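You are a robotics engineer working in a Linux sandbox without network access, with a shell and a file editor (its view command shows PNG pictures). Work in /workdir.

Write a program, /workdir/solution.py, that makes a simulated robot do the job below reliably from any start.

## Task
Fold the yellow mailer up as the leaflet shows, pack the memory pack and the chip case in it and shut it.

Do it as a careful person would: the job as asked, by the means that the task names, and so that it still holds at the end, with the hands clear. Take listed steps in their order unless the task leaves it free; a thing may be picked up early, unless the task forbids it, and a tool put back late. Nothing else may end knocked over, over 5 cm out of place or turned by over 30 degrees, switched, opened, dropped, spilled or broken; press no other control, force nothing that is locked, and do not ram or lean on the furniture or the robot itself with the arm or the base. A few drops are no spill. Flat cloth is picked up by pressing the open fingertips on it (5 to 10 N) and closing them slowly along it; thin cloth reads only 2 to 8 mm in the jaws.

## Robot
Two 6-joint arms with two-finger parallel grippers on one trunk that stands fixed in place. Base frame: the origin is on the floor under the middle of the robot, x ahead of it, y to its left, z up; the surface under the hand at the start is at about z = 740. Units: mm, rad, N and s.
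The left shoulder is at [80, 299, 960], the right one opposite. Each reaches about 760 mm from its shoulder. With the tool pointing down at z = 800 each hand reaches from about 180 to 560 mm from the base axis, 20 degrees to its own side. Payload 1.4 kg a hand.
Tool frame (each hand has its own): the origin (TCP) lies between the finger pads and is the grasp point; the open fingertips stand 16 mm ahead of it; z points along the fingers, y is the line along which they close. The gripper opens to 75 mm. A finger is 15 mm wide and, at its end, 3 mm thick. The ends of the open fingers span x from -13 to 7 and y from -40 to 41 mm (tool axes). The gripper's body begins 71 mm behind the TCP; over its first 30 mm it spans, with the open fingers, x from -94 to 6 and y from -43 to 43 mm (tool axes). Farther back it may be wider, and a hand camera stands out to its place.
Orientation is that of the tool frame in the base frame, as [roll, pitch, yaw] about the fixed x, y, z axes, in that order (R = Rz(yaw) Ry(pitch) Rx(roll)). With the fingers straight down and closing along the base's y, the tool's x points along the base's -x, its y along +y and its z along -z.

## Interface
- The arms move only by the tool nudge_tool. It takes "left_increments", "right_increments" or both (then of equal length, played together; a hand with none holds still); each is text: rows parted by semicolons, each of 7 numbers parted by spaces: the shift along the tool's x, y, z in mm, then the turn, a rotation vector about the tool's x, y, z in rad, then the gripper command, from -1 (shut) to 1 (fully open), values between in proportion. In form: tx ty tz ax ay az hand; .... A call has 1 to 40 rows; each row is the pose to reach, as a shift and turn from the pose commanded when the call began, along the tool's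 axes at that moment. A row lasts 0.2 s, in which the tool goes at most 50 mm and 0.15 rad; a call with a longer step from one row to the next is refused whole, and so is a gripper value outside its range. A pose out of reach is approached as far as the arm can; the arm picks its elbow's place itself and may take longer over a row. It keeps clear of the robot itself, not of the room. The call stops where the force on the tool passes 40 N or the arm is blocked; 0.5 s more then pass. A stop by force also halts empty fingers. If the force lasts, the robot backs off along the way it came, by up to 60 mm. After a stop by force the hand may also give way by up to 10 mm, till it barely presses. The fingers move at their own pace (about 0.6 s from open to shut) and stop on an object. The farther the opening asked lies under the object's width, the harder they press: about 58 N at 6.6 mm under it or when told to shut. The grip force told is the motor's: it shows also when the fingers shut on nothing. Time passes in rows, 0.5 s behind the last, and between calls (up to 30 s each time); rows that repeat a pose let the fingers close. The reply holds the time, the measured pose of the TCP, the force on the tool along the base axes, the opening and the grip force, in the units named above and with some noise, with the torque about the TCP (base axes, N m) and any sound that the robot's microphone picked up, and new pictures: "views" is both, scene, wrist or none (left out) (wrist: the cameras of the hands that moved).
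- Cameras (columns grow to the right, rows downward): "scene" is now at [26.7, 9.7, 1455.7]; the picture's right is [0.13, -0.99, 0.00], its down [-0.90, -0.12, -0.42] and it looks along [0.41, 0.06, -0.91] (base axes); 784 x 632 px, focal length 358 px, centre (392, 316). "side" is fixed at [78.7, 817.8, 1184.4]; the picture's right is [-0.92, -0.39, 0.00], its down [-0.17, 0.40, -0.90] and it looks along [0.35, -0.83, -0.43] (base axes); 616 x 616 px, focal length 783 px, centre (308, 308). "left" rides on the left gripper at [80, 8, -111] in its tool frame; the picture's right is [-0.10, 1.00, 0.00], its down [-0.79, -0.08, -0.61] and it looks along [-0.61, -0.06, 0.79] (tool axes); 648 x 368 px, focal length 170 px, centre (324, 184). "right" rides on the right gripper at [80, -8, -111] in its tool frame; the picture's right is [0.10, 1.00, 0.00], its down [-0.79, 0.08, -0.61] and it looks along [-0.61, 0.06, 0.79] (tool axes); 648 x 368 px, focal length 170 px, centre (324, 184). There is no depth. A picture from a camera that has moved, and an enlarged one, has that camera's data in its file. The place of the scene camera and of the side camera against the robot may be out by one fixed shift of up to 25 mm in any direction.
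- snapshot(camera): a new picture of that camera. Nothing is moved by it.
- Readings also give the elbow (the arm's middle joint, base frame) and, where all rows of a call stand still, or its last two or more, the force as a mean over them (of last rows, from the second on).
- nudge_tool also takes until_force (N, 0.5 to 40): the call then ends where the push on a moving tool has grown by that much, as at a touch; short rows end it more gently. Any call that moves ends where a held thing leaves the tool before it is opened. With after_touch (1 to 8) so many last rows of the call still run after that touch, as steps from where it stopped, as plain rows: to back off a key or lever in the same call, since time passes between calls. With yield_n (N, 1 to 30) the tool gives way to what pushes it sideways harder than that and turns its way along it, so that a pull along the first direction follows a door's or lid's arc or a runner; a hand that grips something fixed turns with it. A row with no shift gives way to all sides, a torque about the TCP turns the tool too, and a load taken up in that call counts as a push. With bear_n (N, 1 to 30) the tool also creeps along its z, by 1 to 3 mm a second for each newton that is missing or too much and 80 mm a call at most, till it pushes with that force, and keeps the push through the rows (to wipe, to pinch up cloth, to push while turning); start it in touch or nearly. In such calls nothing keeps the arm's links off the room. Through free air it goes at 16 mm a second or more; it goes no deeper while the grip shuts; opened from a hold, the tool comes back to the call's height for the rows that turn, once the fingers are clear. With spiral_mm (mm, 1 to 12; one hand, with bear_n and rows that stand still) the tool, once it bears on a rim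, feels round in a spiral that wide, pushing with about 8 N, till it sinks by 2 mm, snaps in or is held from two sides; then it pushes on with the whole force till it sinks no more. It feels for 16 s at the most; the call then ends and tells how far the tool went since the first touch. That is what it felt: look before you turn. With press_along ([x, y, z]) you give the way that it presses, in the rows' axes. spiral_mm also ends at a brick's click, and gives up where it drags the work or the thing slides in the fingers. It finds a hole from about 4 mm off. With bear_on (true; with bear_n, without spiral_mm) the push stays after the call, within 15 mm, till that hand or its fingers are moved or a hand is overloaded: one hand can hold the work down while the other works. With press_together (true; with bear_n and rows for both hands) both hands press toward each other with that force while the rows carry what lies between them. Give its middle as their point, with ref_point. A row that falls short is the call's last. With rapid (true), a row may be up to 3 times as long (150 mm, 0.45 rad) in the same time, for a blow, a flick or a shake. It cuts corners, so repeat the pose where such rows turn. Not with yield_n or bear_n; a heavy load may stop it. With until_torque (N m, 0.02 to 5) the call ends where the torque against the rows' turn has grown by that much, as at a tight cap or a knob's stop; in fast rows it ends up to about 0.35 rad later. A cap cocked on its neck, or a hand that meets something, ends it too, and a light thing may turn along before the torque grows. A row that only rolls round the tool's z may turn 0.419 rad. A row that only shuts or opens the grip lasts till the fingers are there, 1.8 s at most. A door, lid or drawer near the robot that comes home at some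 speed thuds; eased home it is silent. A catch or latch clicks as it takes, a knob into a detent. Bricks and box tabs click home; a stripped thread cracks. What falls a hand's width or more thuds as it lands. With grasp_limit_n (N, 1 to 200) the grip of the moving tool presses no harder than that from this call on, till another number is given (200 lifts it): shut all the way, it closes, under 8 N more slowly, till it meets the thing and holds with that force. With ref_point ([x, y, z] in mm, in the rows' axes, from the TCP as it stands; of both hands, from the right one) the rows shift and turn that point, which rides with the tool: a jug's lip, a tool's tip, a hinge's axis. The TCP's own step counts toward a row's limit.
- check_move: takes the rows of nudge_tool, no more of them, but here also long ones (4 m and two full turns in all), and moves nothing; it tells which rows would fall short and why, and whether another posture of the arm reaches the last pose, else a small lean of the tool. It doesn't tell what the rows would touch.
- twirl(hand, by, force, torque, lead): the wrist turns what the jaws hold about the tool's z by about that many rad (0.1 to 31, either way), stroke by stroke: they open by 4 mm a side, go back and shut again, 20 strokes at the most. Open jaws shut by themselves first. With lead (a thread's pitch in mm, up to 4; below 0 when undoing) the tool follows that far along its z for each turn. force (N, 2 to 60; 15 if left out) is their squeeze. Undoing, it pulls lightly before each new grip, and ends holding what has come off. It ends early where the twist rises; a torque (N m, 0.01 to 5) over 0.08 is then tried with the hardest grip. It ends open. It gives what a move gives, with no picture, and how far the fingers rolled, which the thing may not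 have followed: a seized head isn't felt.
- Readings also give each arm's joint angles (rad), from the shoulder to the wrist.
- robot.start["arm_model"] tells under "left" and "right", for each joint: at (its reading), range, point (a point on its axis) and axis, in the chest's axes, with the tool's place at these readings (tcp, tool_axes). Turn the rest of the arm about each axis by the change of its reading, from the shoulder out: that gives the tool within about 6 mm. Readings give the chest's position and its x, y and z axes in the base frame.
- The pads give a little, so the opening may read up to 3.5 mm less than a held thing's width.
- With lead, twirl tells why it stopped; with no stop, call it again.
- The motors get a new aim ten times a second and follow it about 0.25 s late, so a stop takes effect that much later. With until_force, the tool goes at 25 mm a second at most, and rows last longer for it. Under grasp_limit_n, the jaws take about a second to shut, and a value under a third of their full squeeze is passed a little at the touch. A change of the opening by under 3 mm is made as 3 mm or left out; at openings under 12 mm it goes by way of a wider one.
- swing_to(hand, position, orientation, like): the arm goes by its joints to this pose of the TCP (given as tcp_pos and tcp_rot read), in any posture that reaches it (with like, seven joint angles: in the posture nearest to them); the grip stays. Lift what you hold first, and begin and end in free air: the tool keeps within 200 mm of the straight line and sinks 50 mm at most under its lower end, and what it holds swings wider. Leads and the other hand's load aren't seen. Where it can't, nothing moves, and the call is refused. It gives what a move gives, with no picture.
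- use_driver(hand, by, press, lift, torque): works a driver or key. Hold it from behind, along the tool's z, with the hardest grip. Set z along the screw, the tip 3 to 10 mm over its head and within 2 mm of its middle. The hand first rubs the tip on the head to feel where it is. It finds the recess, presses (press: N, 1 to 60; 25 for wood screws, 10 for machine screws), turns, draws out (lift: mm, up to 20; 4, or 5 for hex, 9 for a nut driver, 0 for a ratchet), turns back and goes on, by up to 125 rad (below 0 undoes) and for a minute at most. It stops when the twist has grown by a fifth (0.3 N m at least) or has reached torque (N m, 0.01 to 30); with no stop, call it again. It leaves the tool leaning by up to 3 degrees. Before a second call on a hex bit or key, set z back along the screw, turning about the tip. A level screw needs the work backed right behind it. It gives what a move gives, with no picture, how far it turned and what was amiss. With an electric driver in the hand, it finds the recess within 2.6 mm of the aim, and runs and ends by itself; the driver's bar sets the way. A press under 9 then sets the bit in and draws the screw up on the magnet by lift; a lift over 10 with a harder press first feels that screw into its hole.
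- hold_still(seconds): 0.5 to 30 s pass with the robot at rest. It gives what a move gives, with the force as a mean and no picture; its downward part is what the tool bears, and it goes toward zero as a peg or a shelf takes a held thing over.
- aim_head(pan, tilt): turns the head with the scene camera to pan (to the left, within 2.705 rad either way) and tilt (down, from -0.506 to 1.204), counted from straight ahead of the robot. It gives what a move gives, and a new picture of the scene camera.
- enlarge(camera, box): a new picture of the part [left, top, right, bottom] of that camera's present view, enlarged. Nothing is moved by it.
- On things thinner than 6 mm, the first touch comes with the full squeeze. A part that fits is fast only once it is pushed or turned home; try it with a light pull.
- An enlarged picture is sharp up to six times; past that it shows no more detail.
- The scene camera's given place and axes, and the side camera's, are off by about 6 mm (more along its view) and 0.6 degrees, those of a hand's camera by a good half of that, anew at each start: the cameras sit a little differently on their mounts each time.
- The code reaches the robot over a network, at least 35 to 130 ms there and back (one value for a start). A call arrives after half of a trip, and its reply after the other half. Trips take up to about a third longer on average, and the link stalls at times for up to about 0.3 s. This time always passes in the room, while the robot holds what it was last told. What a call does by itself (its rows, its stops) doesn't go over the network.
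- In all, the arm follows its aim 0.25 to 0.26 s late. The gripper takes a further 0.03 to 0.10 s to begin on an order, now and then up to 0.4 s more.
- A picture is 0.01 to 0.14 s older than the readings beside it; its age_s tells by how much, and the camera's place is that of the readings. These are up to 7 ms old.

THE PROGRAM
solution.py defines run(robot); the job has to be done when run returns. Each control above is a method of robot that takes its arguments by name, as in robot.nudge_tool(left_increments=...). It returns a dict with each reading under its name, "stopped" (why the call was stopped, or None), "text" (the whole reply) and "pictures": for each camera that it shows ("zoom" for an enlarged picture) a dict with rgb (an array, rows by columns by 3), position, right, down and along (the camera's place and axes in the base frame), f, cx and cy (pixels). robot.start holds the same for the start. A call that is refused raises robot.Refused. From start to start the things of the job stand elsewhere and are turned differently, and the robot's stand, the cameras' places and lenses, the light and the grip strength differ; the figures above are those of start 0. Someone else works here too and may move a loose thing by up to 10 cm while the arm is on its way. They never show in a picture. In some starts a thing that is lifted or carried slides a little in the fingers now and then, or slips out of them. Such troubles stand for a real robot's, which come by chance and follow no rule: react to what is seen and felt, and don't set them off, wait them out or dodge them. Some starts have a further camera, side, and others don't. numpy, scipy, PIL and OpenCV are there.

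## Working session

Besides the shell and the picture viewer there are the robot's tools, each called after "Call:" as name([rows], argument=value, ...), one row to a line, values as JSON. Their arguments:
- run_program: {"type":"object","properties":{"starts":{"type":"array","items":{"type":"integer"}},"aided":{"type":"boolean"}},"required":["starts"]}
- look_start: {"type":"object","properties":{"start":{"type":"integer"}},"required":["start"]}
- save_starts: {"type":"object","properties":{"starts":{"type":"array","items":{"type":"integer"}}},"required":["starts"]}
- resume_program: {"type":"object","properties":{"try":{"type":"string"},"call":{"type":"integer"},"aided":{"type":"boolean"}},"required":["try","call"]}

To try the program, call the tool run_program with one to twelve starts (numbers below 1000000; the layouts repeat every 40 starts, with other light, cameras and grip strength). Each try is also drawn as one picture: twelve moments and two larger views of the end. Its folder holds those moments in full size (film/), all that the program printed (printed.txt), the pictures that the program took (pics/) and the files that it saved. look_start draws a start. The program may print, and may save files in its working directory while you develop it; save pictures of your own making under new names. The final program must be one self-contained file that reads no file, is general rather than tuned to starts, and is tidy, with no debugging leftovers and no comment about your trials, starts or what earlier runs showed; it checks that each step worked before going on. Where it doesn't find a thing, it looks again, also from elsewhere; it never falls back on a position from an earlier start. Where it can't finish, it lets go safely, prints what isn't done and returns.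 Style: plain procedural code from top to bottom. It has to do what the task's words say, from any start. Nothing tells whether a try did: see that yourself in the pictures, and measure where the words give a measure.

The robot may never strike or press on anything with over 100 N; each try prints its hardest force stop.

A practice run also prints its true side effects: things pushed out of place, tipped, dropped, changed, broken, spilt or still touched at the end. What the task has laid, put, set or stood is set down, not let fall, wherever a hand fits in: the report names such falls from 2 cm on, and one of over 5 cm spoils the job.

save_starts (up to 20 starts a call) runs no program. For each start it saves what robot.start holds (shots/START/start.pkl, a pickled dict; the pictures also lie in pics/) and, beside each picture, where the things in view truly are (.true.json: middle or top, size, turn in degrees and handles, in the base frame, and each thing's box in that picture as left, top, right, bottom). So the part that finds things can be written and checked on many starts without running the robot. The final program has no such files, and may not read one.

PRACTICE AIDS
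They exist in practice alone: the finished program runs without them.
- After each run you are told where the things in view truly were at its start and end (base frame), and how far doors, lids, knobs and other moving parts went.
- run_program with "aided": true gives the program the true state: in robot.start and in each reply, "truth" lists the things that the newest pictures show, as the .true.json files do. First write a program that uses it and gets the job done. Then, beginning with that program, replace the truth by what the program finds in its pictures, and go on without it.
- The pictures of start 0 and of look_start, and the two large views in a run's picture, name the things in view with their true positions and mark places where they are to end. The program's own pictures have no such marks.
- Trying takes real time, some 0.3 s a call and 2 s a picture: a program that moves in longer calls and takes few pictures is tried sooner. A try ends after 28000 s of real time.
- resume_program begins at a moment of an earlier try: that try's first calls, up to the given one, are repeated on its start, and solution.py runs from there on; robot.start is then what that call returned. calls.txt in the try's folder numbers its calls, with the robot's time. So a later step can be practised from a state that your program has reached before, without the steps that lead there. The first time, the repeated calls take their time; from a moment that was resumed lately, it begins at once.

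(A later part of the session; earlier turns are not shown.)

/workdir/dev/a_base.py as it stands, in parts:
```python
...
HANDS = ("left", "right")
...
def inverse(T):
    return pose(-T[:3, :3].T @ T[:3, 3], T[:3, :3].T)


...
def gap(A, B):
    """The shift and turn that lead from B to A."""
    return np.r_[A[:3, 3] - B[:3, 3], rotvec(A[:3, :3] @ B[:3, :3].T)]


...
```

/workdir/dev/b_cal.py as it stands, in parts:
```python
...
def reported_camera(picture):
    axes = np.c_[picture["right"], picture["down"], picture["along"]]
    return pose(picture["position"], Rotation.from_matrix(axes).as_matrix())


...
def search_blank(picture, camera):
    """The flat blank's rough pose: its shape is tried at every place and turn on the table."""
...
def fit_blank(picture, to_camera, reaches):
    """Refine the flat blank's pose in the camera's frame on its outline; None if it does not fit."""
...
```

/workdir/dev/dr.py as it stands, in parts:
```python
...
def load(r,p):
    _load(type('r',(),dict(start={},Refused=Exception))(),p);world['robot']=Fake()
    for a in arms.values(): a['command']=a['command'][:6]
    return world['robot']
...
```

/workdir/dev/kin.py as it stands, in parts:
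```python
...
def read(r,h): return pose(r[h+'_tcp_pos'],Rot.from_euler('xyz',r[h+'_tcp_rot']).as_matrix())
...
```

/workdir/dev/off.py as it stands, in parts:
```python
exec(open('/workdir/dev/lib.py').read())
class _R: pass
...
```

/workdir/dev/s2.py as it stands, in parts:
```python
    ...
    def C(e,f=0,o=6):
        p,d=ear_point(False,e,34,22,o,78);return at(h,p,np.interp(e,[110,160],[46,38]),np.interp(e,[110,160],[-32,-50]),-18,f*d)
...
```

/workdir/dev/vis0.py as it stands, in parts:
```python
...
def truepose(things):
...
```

View /tmp/m.png

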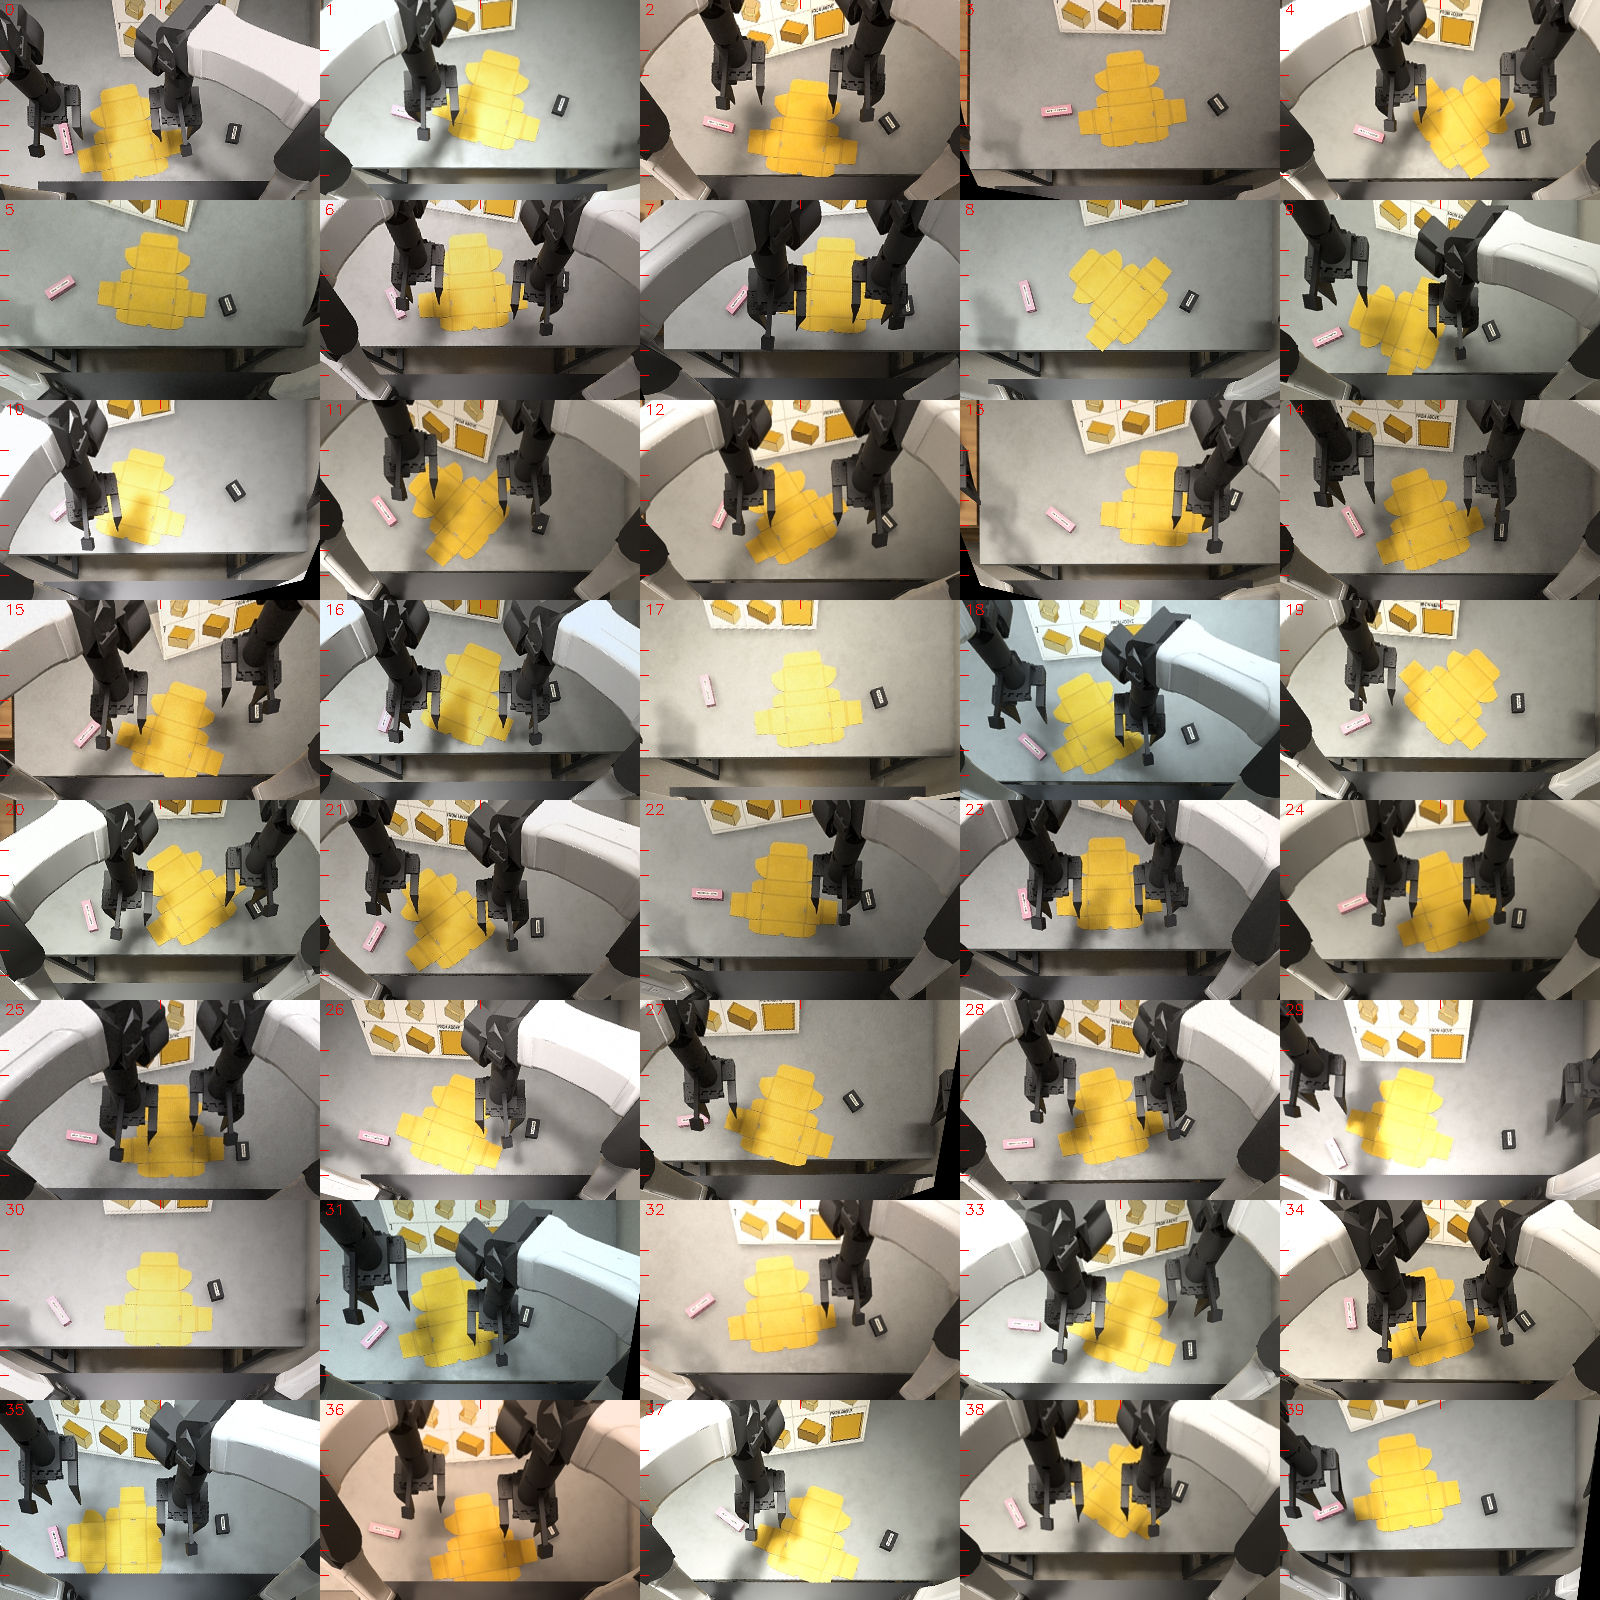

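```bash
cd /workdir; grep -n -A8 "def ear_point" dev/s1.py; grep -n -A2 "def robot_wait" dev/s1.py; cat dev/lib.py; for r in 062 064 069 071; do echo == $r; sed -n '/^def run(robot)/,$p' runs/${r}_start3/solution.py 2>/dev/null | tail -22; done; ls runs/062_start3 | head -20; cut -c1-150 runs/062_start3/printed.txt | grep -v goal | head -70
```

```text
50:def ear_point(front,e,rho,s,off,w=80):
51-    "right side; point off mm behind the ear at fold e"
52-    sg=-1 if front else 1;up_=VZ(w)*[1,-sg,1];n=VZ(w+90)*[1,-sg,1];e=np.radians(e);U=np.array([1.,0,0])
53-    return np.array([87.5,sg*51.5,0])+s*up_+rho*(np.cos(e)*U+np.sin(e)*n)-off*(np.cos(e)*n-np.sin(e)*U),np.cos(e)*n-np.sin(e)*U
54-def EF(e,f=0,off=6):
55-    p,d=ear_point(True,e,34,18,off,76);az=np.interp(e,[0,60,120,160],[-28,-12,0,0])
56-    return H(p,46,az,az*.5),fb(*(f*d))
57-def EB(e,f=0,off=6):
58-    p,d=ear_point(False,e,34,22,off,74)
31:def robot_wait(s): take_readings(world['robot'].hold_still(seconds=s))
32-def overfold_front():
33-    F=lambda w,s=50,f=0:(H(np.array([55,-51.5,0])+s*VZ(w)+4.5*VZ(w-90),20,-10,0),fb(*(f*VZ(w+90))))
import glob as _g
for _f in sorted(_g.glob('/workdir/dev/[a-h]_*.py'))+['/workdir/dev/util.py']: exec(open(_f).read())
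== 062
def run(robot):
    robot=load(robot,'050_start3/ck_flat.pkl')
    lift_walls('right');save('a');overfold_back('right');world['box']=truebox();save('b');overfold_front('right');world['box']=truebox();save('c')
    front_ear('right');back_ear('right');pin_flap('right',z=25);unpin('left',60);world['box']=truebox();save('e')
    front_ear('left');back_ear('left');nudge_walls('left');unpin('right',60);world['box']=truebox();save('g')
    lift_flaps();world['box']=truebox();up(110,'right');pin_floor('right');roll('left')
== 064
def run(robot):
    robot=load(robot,'062_start3/ck_j0.pkl');h='left';o='right';C=[-70,0,40]
    go(o,[at(o,[25,-15,1.4],28,-40,-60,(0,0,-11))],30);report(o)
    follow(h,[RO(h,*x) for x in((100,42,2,0),(120,42,3,12),(140,40,3,30),(160,34,4,48),(180,28,5,50),(200,28,5,48,1),(220,32,4,44,2))]);report(h,o);Z(C,80);untrim(h);save('j')
    S=lambda f,z=16:at(h,[87.4,-6,z],22,-90,-90,(0,0,-f))+(G(40),)
    go(h,[S(0)],50);report(h,o);Z(C,80);r=grip(15,**{h:SHUT});print(r['text']);print(r.keys());report(h,o);Z(C,80);save('k')
    r=grip(40,**{h:SHUT});report(h,o);Z(C,80)
    grip(**{h:G(35)});Z(C,80);up(70,h);Z()
== 069
def run(robot):
    robot=load(robot,'064_start3/ck_k.pkl')
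    seat('left');leave_pin('right');world['box']=truebox();save('l')
    pin_floor('left',12);roll('right');save('m');seat('right');leave_pin('left');world['box']=truebox();save('n');Z()
== 071
def run(robot):
    robot=load(robot,'069_start3/ck_n.pkl');C=[-80,0,40]
    P=lambda h,f=0:at(h,[85,-5,61],0,0,-8,(0,0,-f))
    for h in HANDS:
        go(h,[off(h,P(h),60,0,50),off(h,P(h),0,0,25),off(h,P(h),0,0,8)],g=SHUT);settle(h);report(h)
        for f in(3,8,15,22):
            go(h,[P(h,f)],30);report(h);Z(C,60)
        go(h,[P(h),off(h,P(h),0,0,20),off(h,P(h),150,0,80)],60);Z(C,60)
    save('o')
calls.txt
ck_a.pkl
ck_b.pkl
ck_c.pkl
ck_e.pkl
ck_g.pkl
ck_j0.pkl
film
film.png
pics
printed.txt
solution.py
  Z91 bw=40.2 fw=7.9 low=1.2 lid=0.4 row=1.2
  Z93 bw=13.5 fw=1.1 low=1.2 lid=0.4 row=1.2
  Z97 bw=89.9 fw=-4.7 llw=0.3 low=1.1 lid=0.9 row=1.1 rwt=0.9
  Z102 bw=41.1 fw=89.9 llw=0.3 lid=0.6 row=0.9 rwt=0.9
  box [378.6   2.2 741.4] -89.1 tilt 1 moved [-2.2 -1.4] 0.9 res 0.6
  Z111 bw=40.4 fw=49.1 llw=0.3 lwt=2.5 row=0.5 rwt=0.9
checkpoint a call 111
  Z115 bw=131.7 fw=47.8 lbe=-1.2 llw=-0.4 lwt=2.5 lid=4.3 rlw=1.2
  Z118 bw=141.2 fw=47.8 lbe=-10.4 llw=-0.4 lwt=2.5 lid=14.7 rbe=-10.4 rlw=1.2
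  Z121 bw=142.6 fw=47.8 lbe=-13.5 llw=-0.4 lwt=2.5 lid=14.7 rbe=-13.5 rlw=1.2
  Z123 bw=142.8 fw=47.8 lbe=-13.8 llw=-0.4 lwt=2.5 lid=14.7 rbe=-13.8 rlw=1.2
  Z125 fw=47.8 lbe=-0.9 llw=-0.4 lwt=2.5 rbe=-0.9 rlw=1.2 rwt=0.3
  box [379.3   1.6 741.4] -89.2 tilt 0 moved [0.7 0.7] -0.1 res 0.4
checkpoint b call 128
  Z131 bw=83.6 fw=139.4 lbe=-0.8 lfe=-5.2 llw=-0.4 lwt=2.3 lid=4.1 rbe=-0.8 rfe=-4.3
  Z133 bw=83.6 fw=141.8 lbe=-0.8 lfe=-10.9 llw=-0.4 lwt=2.3 lid=4.1 rbe=-0.8 rfe=-10.9
  Z136 bw=83.6 fw=81.7 lbe=-0.8 lfe=-0.8 llw=-0.4 lwt=2.3 lid=4.1 rfe=-0.8 rlw=1.2
  box [382.6   1.1 741.4] -87.8 tilt 0 moved [0.5 3.3] 1.4 res 0.4
checkpoint c call 138
  Z141 bw=83.6 fw=72.9 lbe=-0.8 lfe=-0.8 lwt=2.3 rbe=-0.8 rfe=155.4 rwt=0.3
  Z144 lbe=-0.8 lfe=-0.8 llw=-0.4 lwt=2.3 rbe=-0.8 rfe=89.1 rlw=1.2 rwt=0.3
  Z147 lbe=-0.8 lfe=-0.8 llw=-0.4 lwt=2.3 rbe=38.9 rfe=89.1 rlw=1.1 rwt=0.3
  Z149 bw=81.2 lbe=-0.8 lfe=-0.8 lwt=2.3 rbe=100.8 rfe=89.1 rlw=1.1 rwt=0.3
  Z151 lbe=-0.8 lfe=-0.8 llw=-0.4 lwt=2.3 rbe=51.2 rfe=89.1 rlw=1.1 rwt=0.3
  Z153 bw=81.8 lbe=-0.8 lfe=-0.8 lwt=2.3 rbe=92.3 rfe=89.1 rlw=1.1 rwt=0.3
  Z155 bw=71.6 lbe=-0.8 lfe=-0.8 lwt=2.3 lid=3.9 rbe=137 rfe=89.1 rlw=1.1 rwt=0.3
  Z157 bw=69 lbe=-0.8 lfe=-0.8 lwt=2.3 lid=3.9 rbe=158.5 rfe=89.1 rlw=1.1 rwt=0.3
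  Z160 lbe=-0.8 lfe=-0.8 llw=-0.4 lwt=2.3 rbe=90.5 rfe=89.1 rlw=1.1 rwt=0.3
  box [382.7   0.  741.4] -87.8 tilt 0 moved [1.1 0. ] -0.0 res 0.3
checkpoint e call 165
  Z168 bw=69 fw=69.7 lbe=-0.8 lfe=153.7 lwt=1.3 rbe=90.5 rfe=89.1 rwt=0.9
  Z171 lbe=-0.8 lfe=88.1 llw=-0.4 lwt=1.3 rbe=90.5 rfe=89.1 rlw=1.1 rwt=1
  Z174 lbe=43.3 lfe=88.1 llw=-0.3 lwt=1.3 rbe=90.5 rfe=89.1 rlw=1.1 rwt=1
  Z176 bw=81.1 lbe=101.6 lfe=88.1 llw=-0.3 lwt=1.3 rbe=90.5 rfe=89.1 rwt=1
  Z178 lbe=50.1 lfe=88.1 llw=-0.3 lwt=1.3 rbe=90.5 rfe=89.1 rlw=1.1 rwt=1
  Z180 bw=80.7 lbe=90.5 lfe=88.1 llw=-0.3 lwt=1.3 rbe=90.5 rfe=89.1 rwt=1
  Z182 bw=71.8 lbe=133.9 lfe=88.1 llw=-0.3 lwt=1.3 lid=3.6 rbe=90.5 rfe=89.1 rwt=1
  Z184 bw=69.4 lbe=156.4 lfe=88.1 llw=-0.3 lwt=1.3 lid=3.6 rbe=90.5 rfe=89.1 rwt=1
  Z187 lbe=89.2 lfe=88.1 llw=-0.3 lwt=1.2 rbe=90.5 rfe=89.1 rlw=1.1 rwt=1
  Z190 bw=92.7 lbe=89.1 lfe=88 llw=-1.2 lwt=1.1 lid=2.8 rbe=90.5 rfe=89 rwt=1
  Z192 lbe=89.1 lfe=88 llw=-1.2 lwt=1.1 rbe=90.5 rfe=89 rlw=1.1 rwt=1
  Z195 bw=83.9 fw=92.7 lbe=89.1 lfe=88 lwt=1.1 rbe=90.4 rfe=89 rlw=1 rwt=1.1
  Z197 lbe=89.1 lfe=88 llw=-1.2 lwt=1.1 rbe=90.4 rfe=89 rlw=1 rwt=1.1
  box [382.3  -1.  741.4] -87.8 tilt 0 moved [ 1.  -0.4] 0.0 res 0.3
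checkpoint g call 200
  Z204 lbe=89.1 lfe=88 llw=-1.2 lwt=1 rbe=90.4 rfe=89 rlw=1 rwt=1
  Z206 lbe=89.1 lfe=88 liw=13.9 llw=-1.2 low=21.1 lwt=23.9 rbe=90.4 rfe=89 riw=14.2 rlw=1 row=21.1 rwt=25
  Z208 lbe=89 lfe=87.9 liw=1.1 llw=-1.2 low=5.9 lwt=8.4 rbe=90.4 rfe=89 riw=1.1 rlw=1 row=5.8 rwt=8.9
  box [382.7  -0.7 741.4] -87.8 tilt 0 moved [-0.3  0.3] 0.0 res 0.4
  Z216 bw=83.3 fw=81.9 lbe=89 lfe=87.9 liw=6.9 llw=-1.2 low=71.3 lwt=16.4 rbe=90.4 rfe=89 row=5.8 rwt=8.9
checkpoint j0 call 216
```

```bash
cd /workdir; python3 - <<'E'
import pickle,json,numpy as np
for s in range(0,40,3):
    st=pickle.load(open(f'shots/{s}/start.pkl','rb'));print(s,st['left_tcp_pos'],st['right_tcp_pos'],st['chest position'],np.round(st['left_tcp_rot'],1))
print(list(st.keys()));print(st['pictures']['scene'].keys())
d=json.load(open('shots/3/pics/000_scene.true.json'))
for t in d['things'][:8]: print(t)
print(np.round(st['arm_model']['left']['range'],2))
E
```

```text
0 [274.4, 285.0, 949.5] [269.2, -17.4, 951.5] [0.1, -0.1, 959.9] [3.1 0.  3.1]
3 [277.9, 442.8, 996.2] [304.4, -549.9, 950.9] [-0.1, -0.1, 960.1] [ 3.1 -0.  -3.1]
6 [355.9, 172.2, 951.1] [308.8, -122.6, 951.5] [-0.0, -0.1, 960.0] [-3.1  0.   3.1]
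9 [309.2, 247.6, 1019.4] [267.5, -23.7, 951.8] [0.0, -0.2, 959.8] [3.1 0.  3.1]
12 [313.9, 109.0, 951.6] [290.2, -156.8, 1013.9] [-0.1, -0.0, 960.0] [-3.1  0.   3.1]
15 [262.9, 75.6, 989.1] [324.7, -222.9, 995.1] [0.1, -0.0, 960.1] [3.1 0.  3.1]
18 [331.0, 259.0, 951.7] [268.8, -41.2, 951.8] [-0.1, 0.1, 960.0] [3.1 0.  3.1]
21 [330.0, 216.5, 951.6] [266.7, -54.5, 951.6] [-0.1, 0.1, 960.1] [-3.1  0.   3.1]
24 [309.6, 127.1, 951.8] [313.3, -112.4, 951.7] [-0.1, 0.1, 960.0] [-3.1  0.   3.1]
27 [315.4, 239.4, 950.6] [294.2, -409.2, 947.4] [-0.0, -0.1, 960.0] [ 3.1 -0.   3.1]
30 [301.0, 552.0, 950.2] [345.7, -492.8, 953.0] [-0.0, -0.1, 960.0] [ 3.1  0.  -3.1]
33 [259.3, 88.8, 1006.3] [346.4, -190.2, 950.0] [0.2, 0.1, 960.1] [-3.1  0.   3.1]
36 [352.5, 176.9, 952.0] [256.0, -84.6, 1014.7] [0.1, -0.0, 960.0] [-3.1  0.   3.1]
39 [350.2, 335.8, 951.5] [378.9, -438.4, 948.6] [0.1, -0.1, 959.9] [-3.1  0.   3.1]
['stopped', 'text', 'clock', 'left_tcp_pos', 'left_tcp_rot', 'left_contact_force', 'left_moment', 'left_finger_gap', 'left_finger_force', 'left_joint angles', 'left_elbow', 'right_tcp_pos', 'right_tcp_rot', 'right_contact_force', 'right_moment', 'right_finger_gap', 'right_finger_force', 'right_joint angles', 'right_elbow', 'chest position', 'chest axes', 'head pan, tilt', 'pictures', 'arm_model']
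dict_keys(['position', 'right', 'down', 'along', 'f', 'cx', 'cy', 'age_s', 'rgb'])
{'name': 'yellow mailer', 'centre': [456.0, -36.0, 741.0], 'size': [181.0, 103.0, 3.0], 'yaw': -83.0, 'tilt': 0, 'foot_top_z': [740.0, 743.0], 'box': [332, 377, 425, 441]}
{'name': 'memory pack', 'centre': [476.0, 263.0, 748.0], 'size': [120.0, 36.0, 16.0], 'yaw': 97.0, 'tilt': 0, 'foot_top_z': [740.0, 756.0], 'box': [205, 403, 267, 435]}
{'name': 'yellow mailer inside', 'top': [460.0, -35.0, 743.0], 'size': [137.0, 76.0], 'yaw': -83.0}
{'name': 'chip case', 'centre': [499.0, -374.0, 748.0], 'size': [72.0, 48.0, 17.0], 'yaw': 36.0, 'tilt': 0, 'foot_top_z': [740.0, 757.0], 'box': [499, 351, 538, 385]}
{'name': 'yellow mailer left inner wall', 'centre': [434.0, 148.0, 741.0], 'handles': [[431.0, 169.0, 741.0]], 'moves': 'turns', 'axis': [0.99, 0.12, 0.0], 'pivot': [437.0, 120.0, 741.0], 'now': -0.0, 'shut_open': [90.0, 0.0], 'box': [276, 406, 309, 456]}
{'name': 'yellow mailer right inner wall', 'centre': [479.0, -220.0, 741.0], 'handles': [[482.0, -241.0, 741.0]], 'moves': 'turns', 'axis': [-0.99, -0.12, 0.0], 'pivot': [476.0, -191.0, 741.0], 'now': -0.0, 'shut_open': [90.0, 0.0], 'box': [437, 366, 477, 408]}
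[[-2.58  3.02]
 [-1.54  2.06]
 [ 0.    0.  ]
 [ 0.03  3.05]
 [-1.54  1.54]
 [ 0.03  3.11]
 [-2.06  2.06]]
```

```bash
cd /workdir; cat > /tmp/t.py <<'E'
exec(open('/workdir/dev/lib.py').read())
import json;sys.path.insert(0,'/workdir/dev');import vis0
for s in (3,5,8,17,30,27,29,39,22,32,10,13,1,37):
    st=pickle.load(open(f'shots/{s}/start.pkl','rb'));p=st['pictures']['scene'];C=reported_camera(p)
    B=vis0.truepose(json.load(open(f'shots/{s}/pics/000_scene.true.json'))['things'])
    T=fit_blank(p,inverse(C)@search_blank(p,C),(12,8,4,3,2))
    if T is None: print(s,None);continue
    d=gap(C@T,B);print(s,d[:3],np.degrees(d[3:]))
import glob
for f in ['015_start3/ck_cal.pkl','010_start30/ck_cal2.pkl']:
    a,w,n,st=pickle.load(open('runs/'+f,'rb'))
    for h in HANDS: print(h,gap(a[h]['base'],np.eye(4))[:3],np.degrees(gap(a[h]['base'],np.eye(4))[3:]),np.degrees(a[h]['offsets']))
E
python3 /tmp/t.py
```

```text
3 [-23.9 -11.3   2.9] [-0.3  0.6  0.2]
5 [16.4 -2.9  3.3] [0.1 0.  0. ]
8 [ 2.5 16.4 -1.8] [ 0.1 -0.2 -0.2]
17 [-26.   14.2   1.1] [-0.3 -0.   0.3]
30 [15.  -4.2  1.9] [-0.  -0.3  0.1]
27 [11.4 -4.4  7.1] [ 0.2 -0.4  0.5]
29 [ 8.3  7.1 -0.8] [-0.3 -0.  -0.2]
39 [  5.9 -11.7  -3.4] [-0.6 -0.6  0.6]
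22 [25.8  9.  -2.1] [ 0.2 -0.2 -0.1]
32 [ 10.2 -20.6   0.6] [-0.   0.1 -0.2]
10 [ -4.4 -21.2 -18.9] [-0.5  0.2  0.2]
13 [ -5.6 -10.9   7.9] [0.3 0.1 0.2]
1 [-17.9   1.8  -1.8] [ 0.8 -0.5  0.2]
37 [-16.1 -16.6  -4.5] [-0.2  0.4 -0.2]
left [-17.3  -0.    3.8] [0.1 0.1 0. ] [ 1.2  0.   0.1 -4.   3.  -1.9]
right [-3.  -3.3 -0.1] [-0.3 -0.2 -0. ] [-0.3 -0.   0.4 -1.7 -0.8 -3.1]
left [-11.6   7.3   2.1] [ 0.3 -0.2  0.1] [-0.3 -0.4  0.8 -3.9 -1.   1.6]
right [ 11.5 -10.3  -3.9] [-0.5  0.3  0. ] [-0.1 -1.1  0.9  3.7 -1.4 -0.7]
```

```bash
cd /workdir; ls; ls dev; wc -l dev/*.py; cat dev/build.sh
```

```text
__pycache__
dev
pics
runs
shots
solution.py
start0
__pycache__
a_base.py
b_cal.py
build.sh
c_model.py
dr.py
dry.py
e1.py
e2.py
e3.py
kin.py
lib.py
mont.py
off.py
p.sh
s1.py
s2.py
s3.py
s4.py
s5.py
util.py
vis0.py
x1.py
x2.py
x3.py
x4.py
zs.sh
  288 dev/a_base.py
  148 dev/b_cal.py
   43 dev/c_model.py
   12 dev/dr.py
   39 dev/dry.py
   38 dev/e1.py
   44 dev/e2.py
   37 dev/e3.py
   26 dev/kin.py
    2 dev/lib.py
   12 dev/mont.py
   33 dev/off.py
   78 dev/s1.py
   87 dev/s2.py
   64 dev/s3.py
   35 dev/s4.py
  114 dev/s5.py
  147 dev/util.py
   46 dev/vis0.py
   41 dev/x1.py
    3 dev/x2.py
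   44 dev/x3.py
   18 dev/x4.py
 1399 total
#!/bin/bash
# build.sh scripts... : library parts + dev helpers + scripts -> solution.py
cd /workdir; cat dev/[a-h]_*.py dev/util.py "$@" > solution.py; python3 -m py_compile solution.py
```

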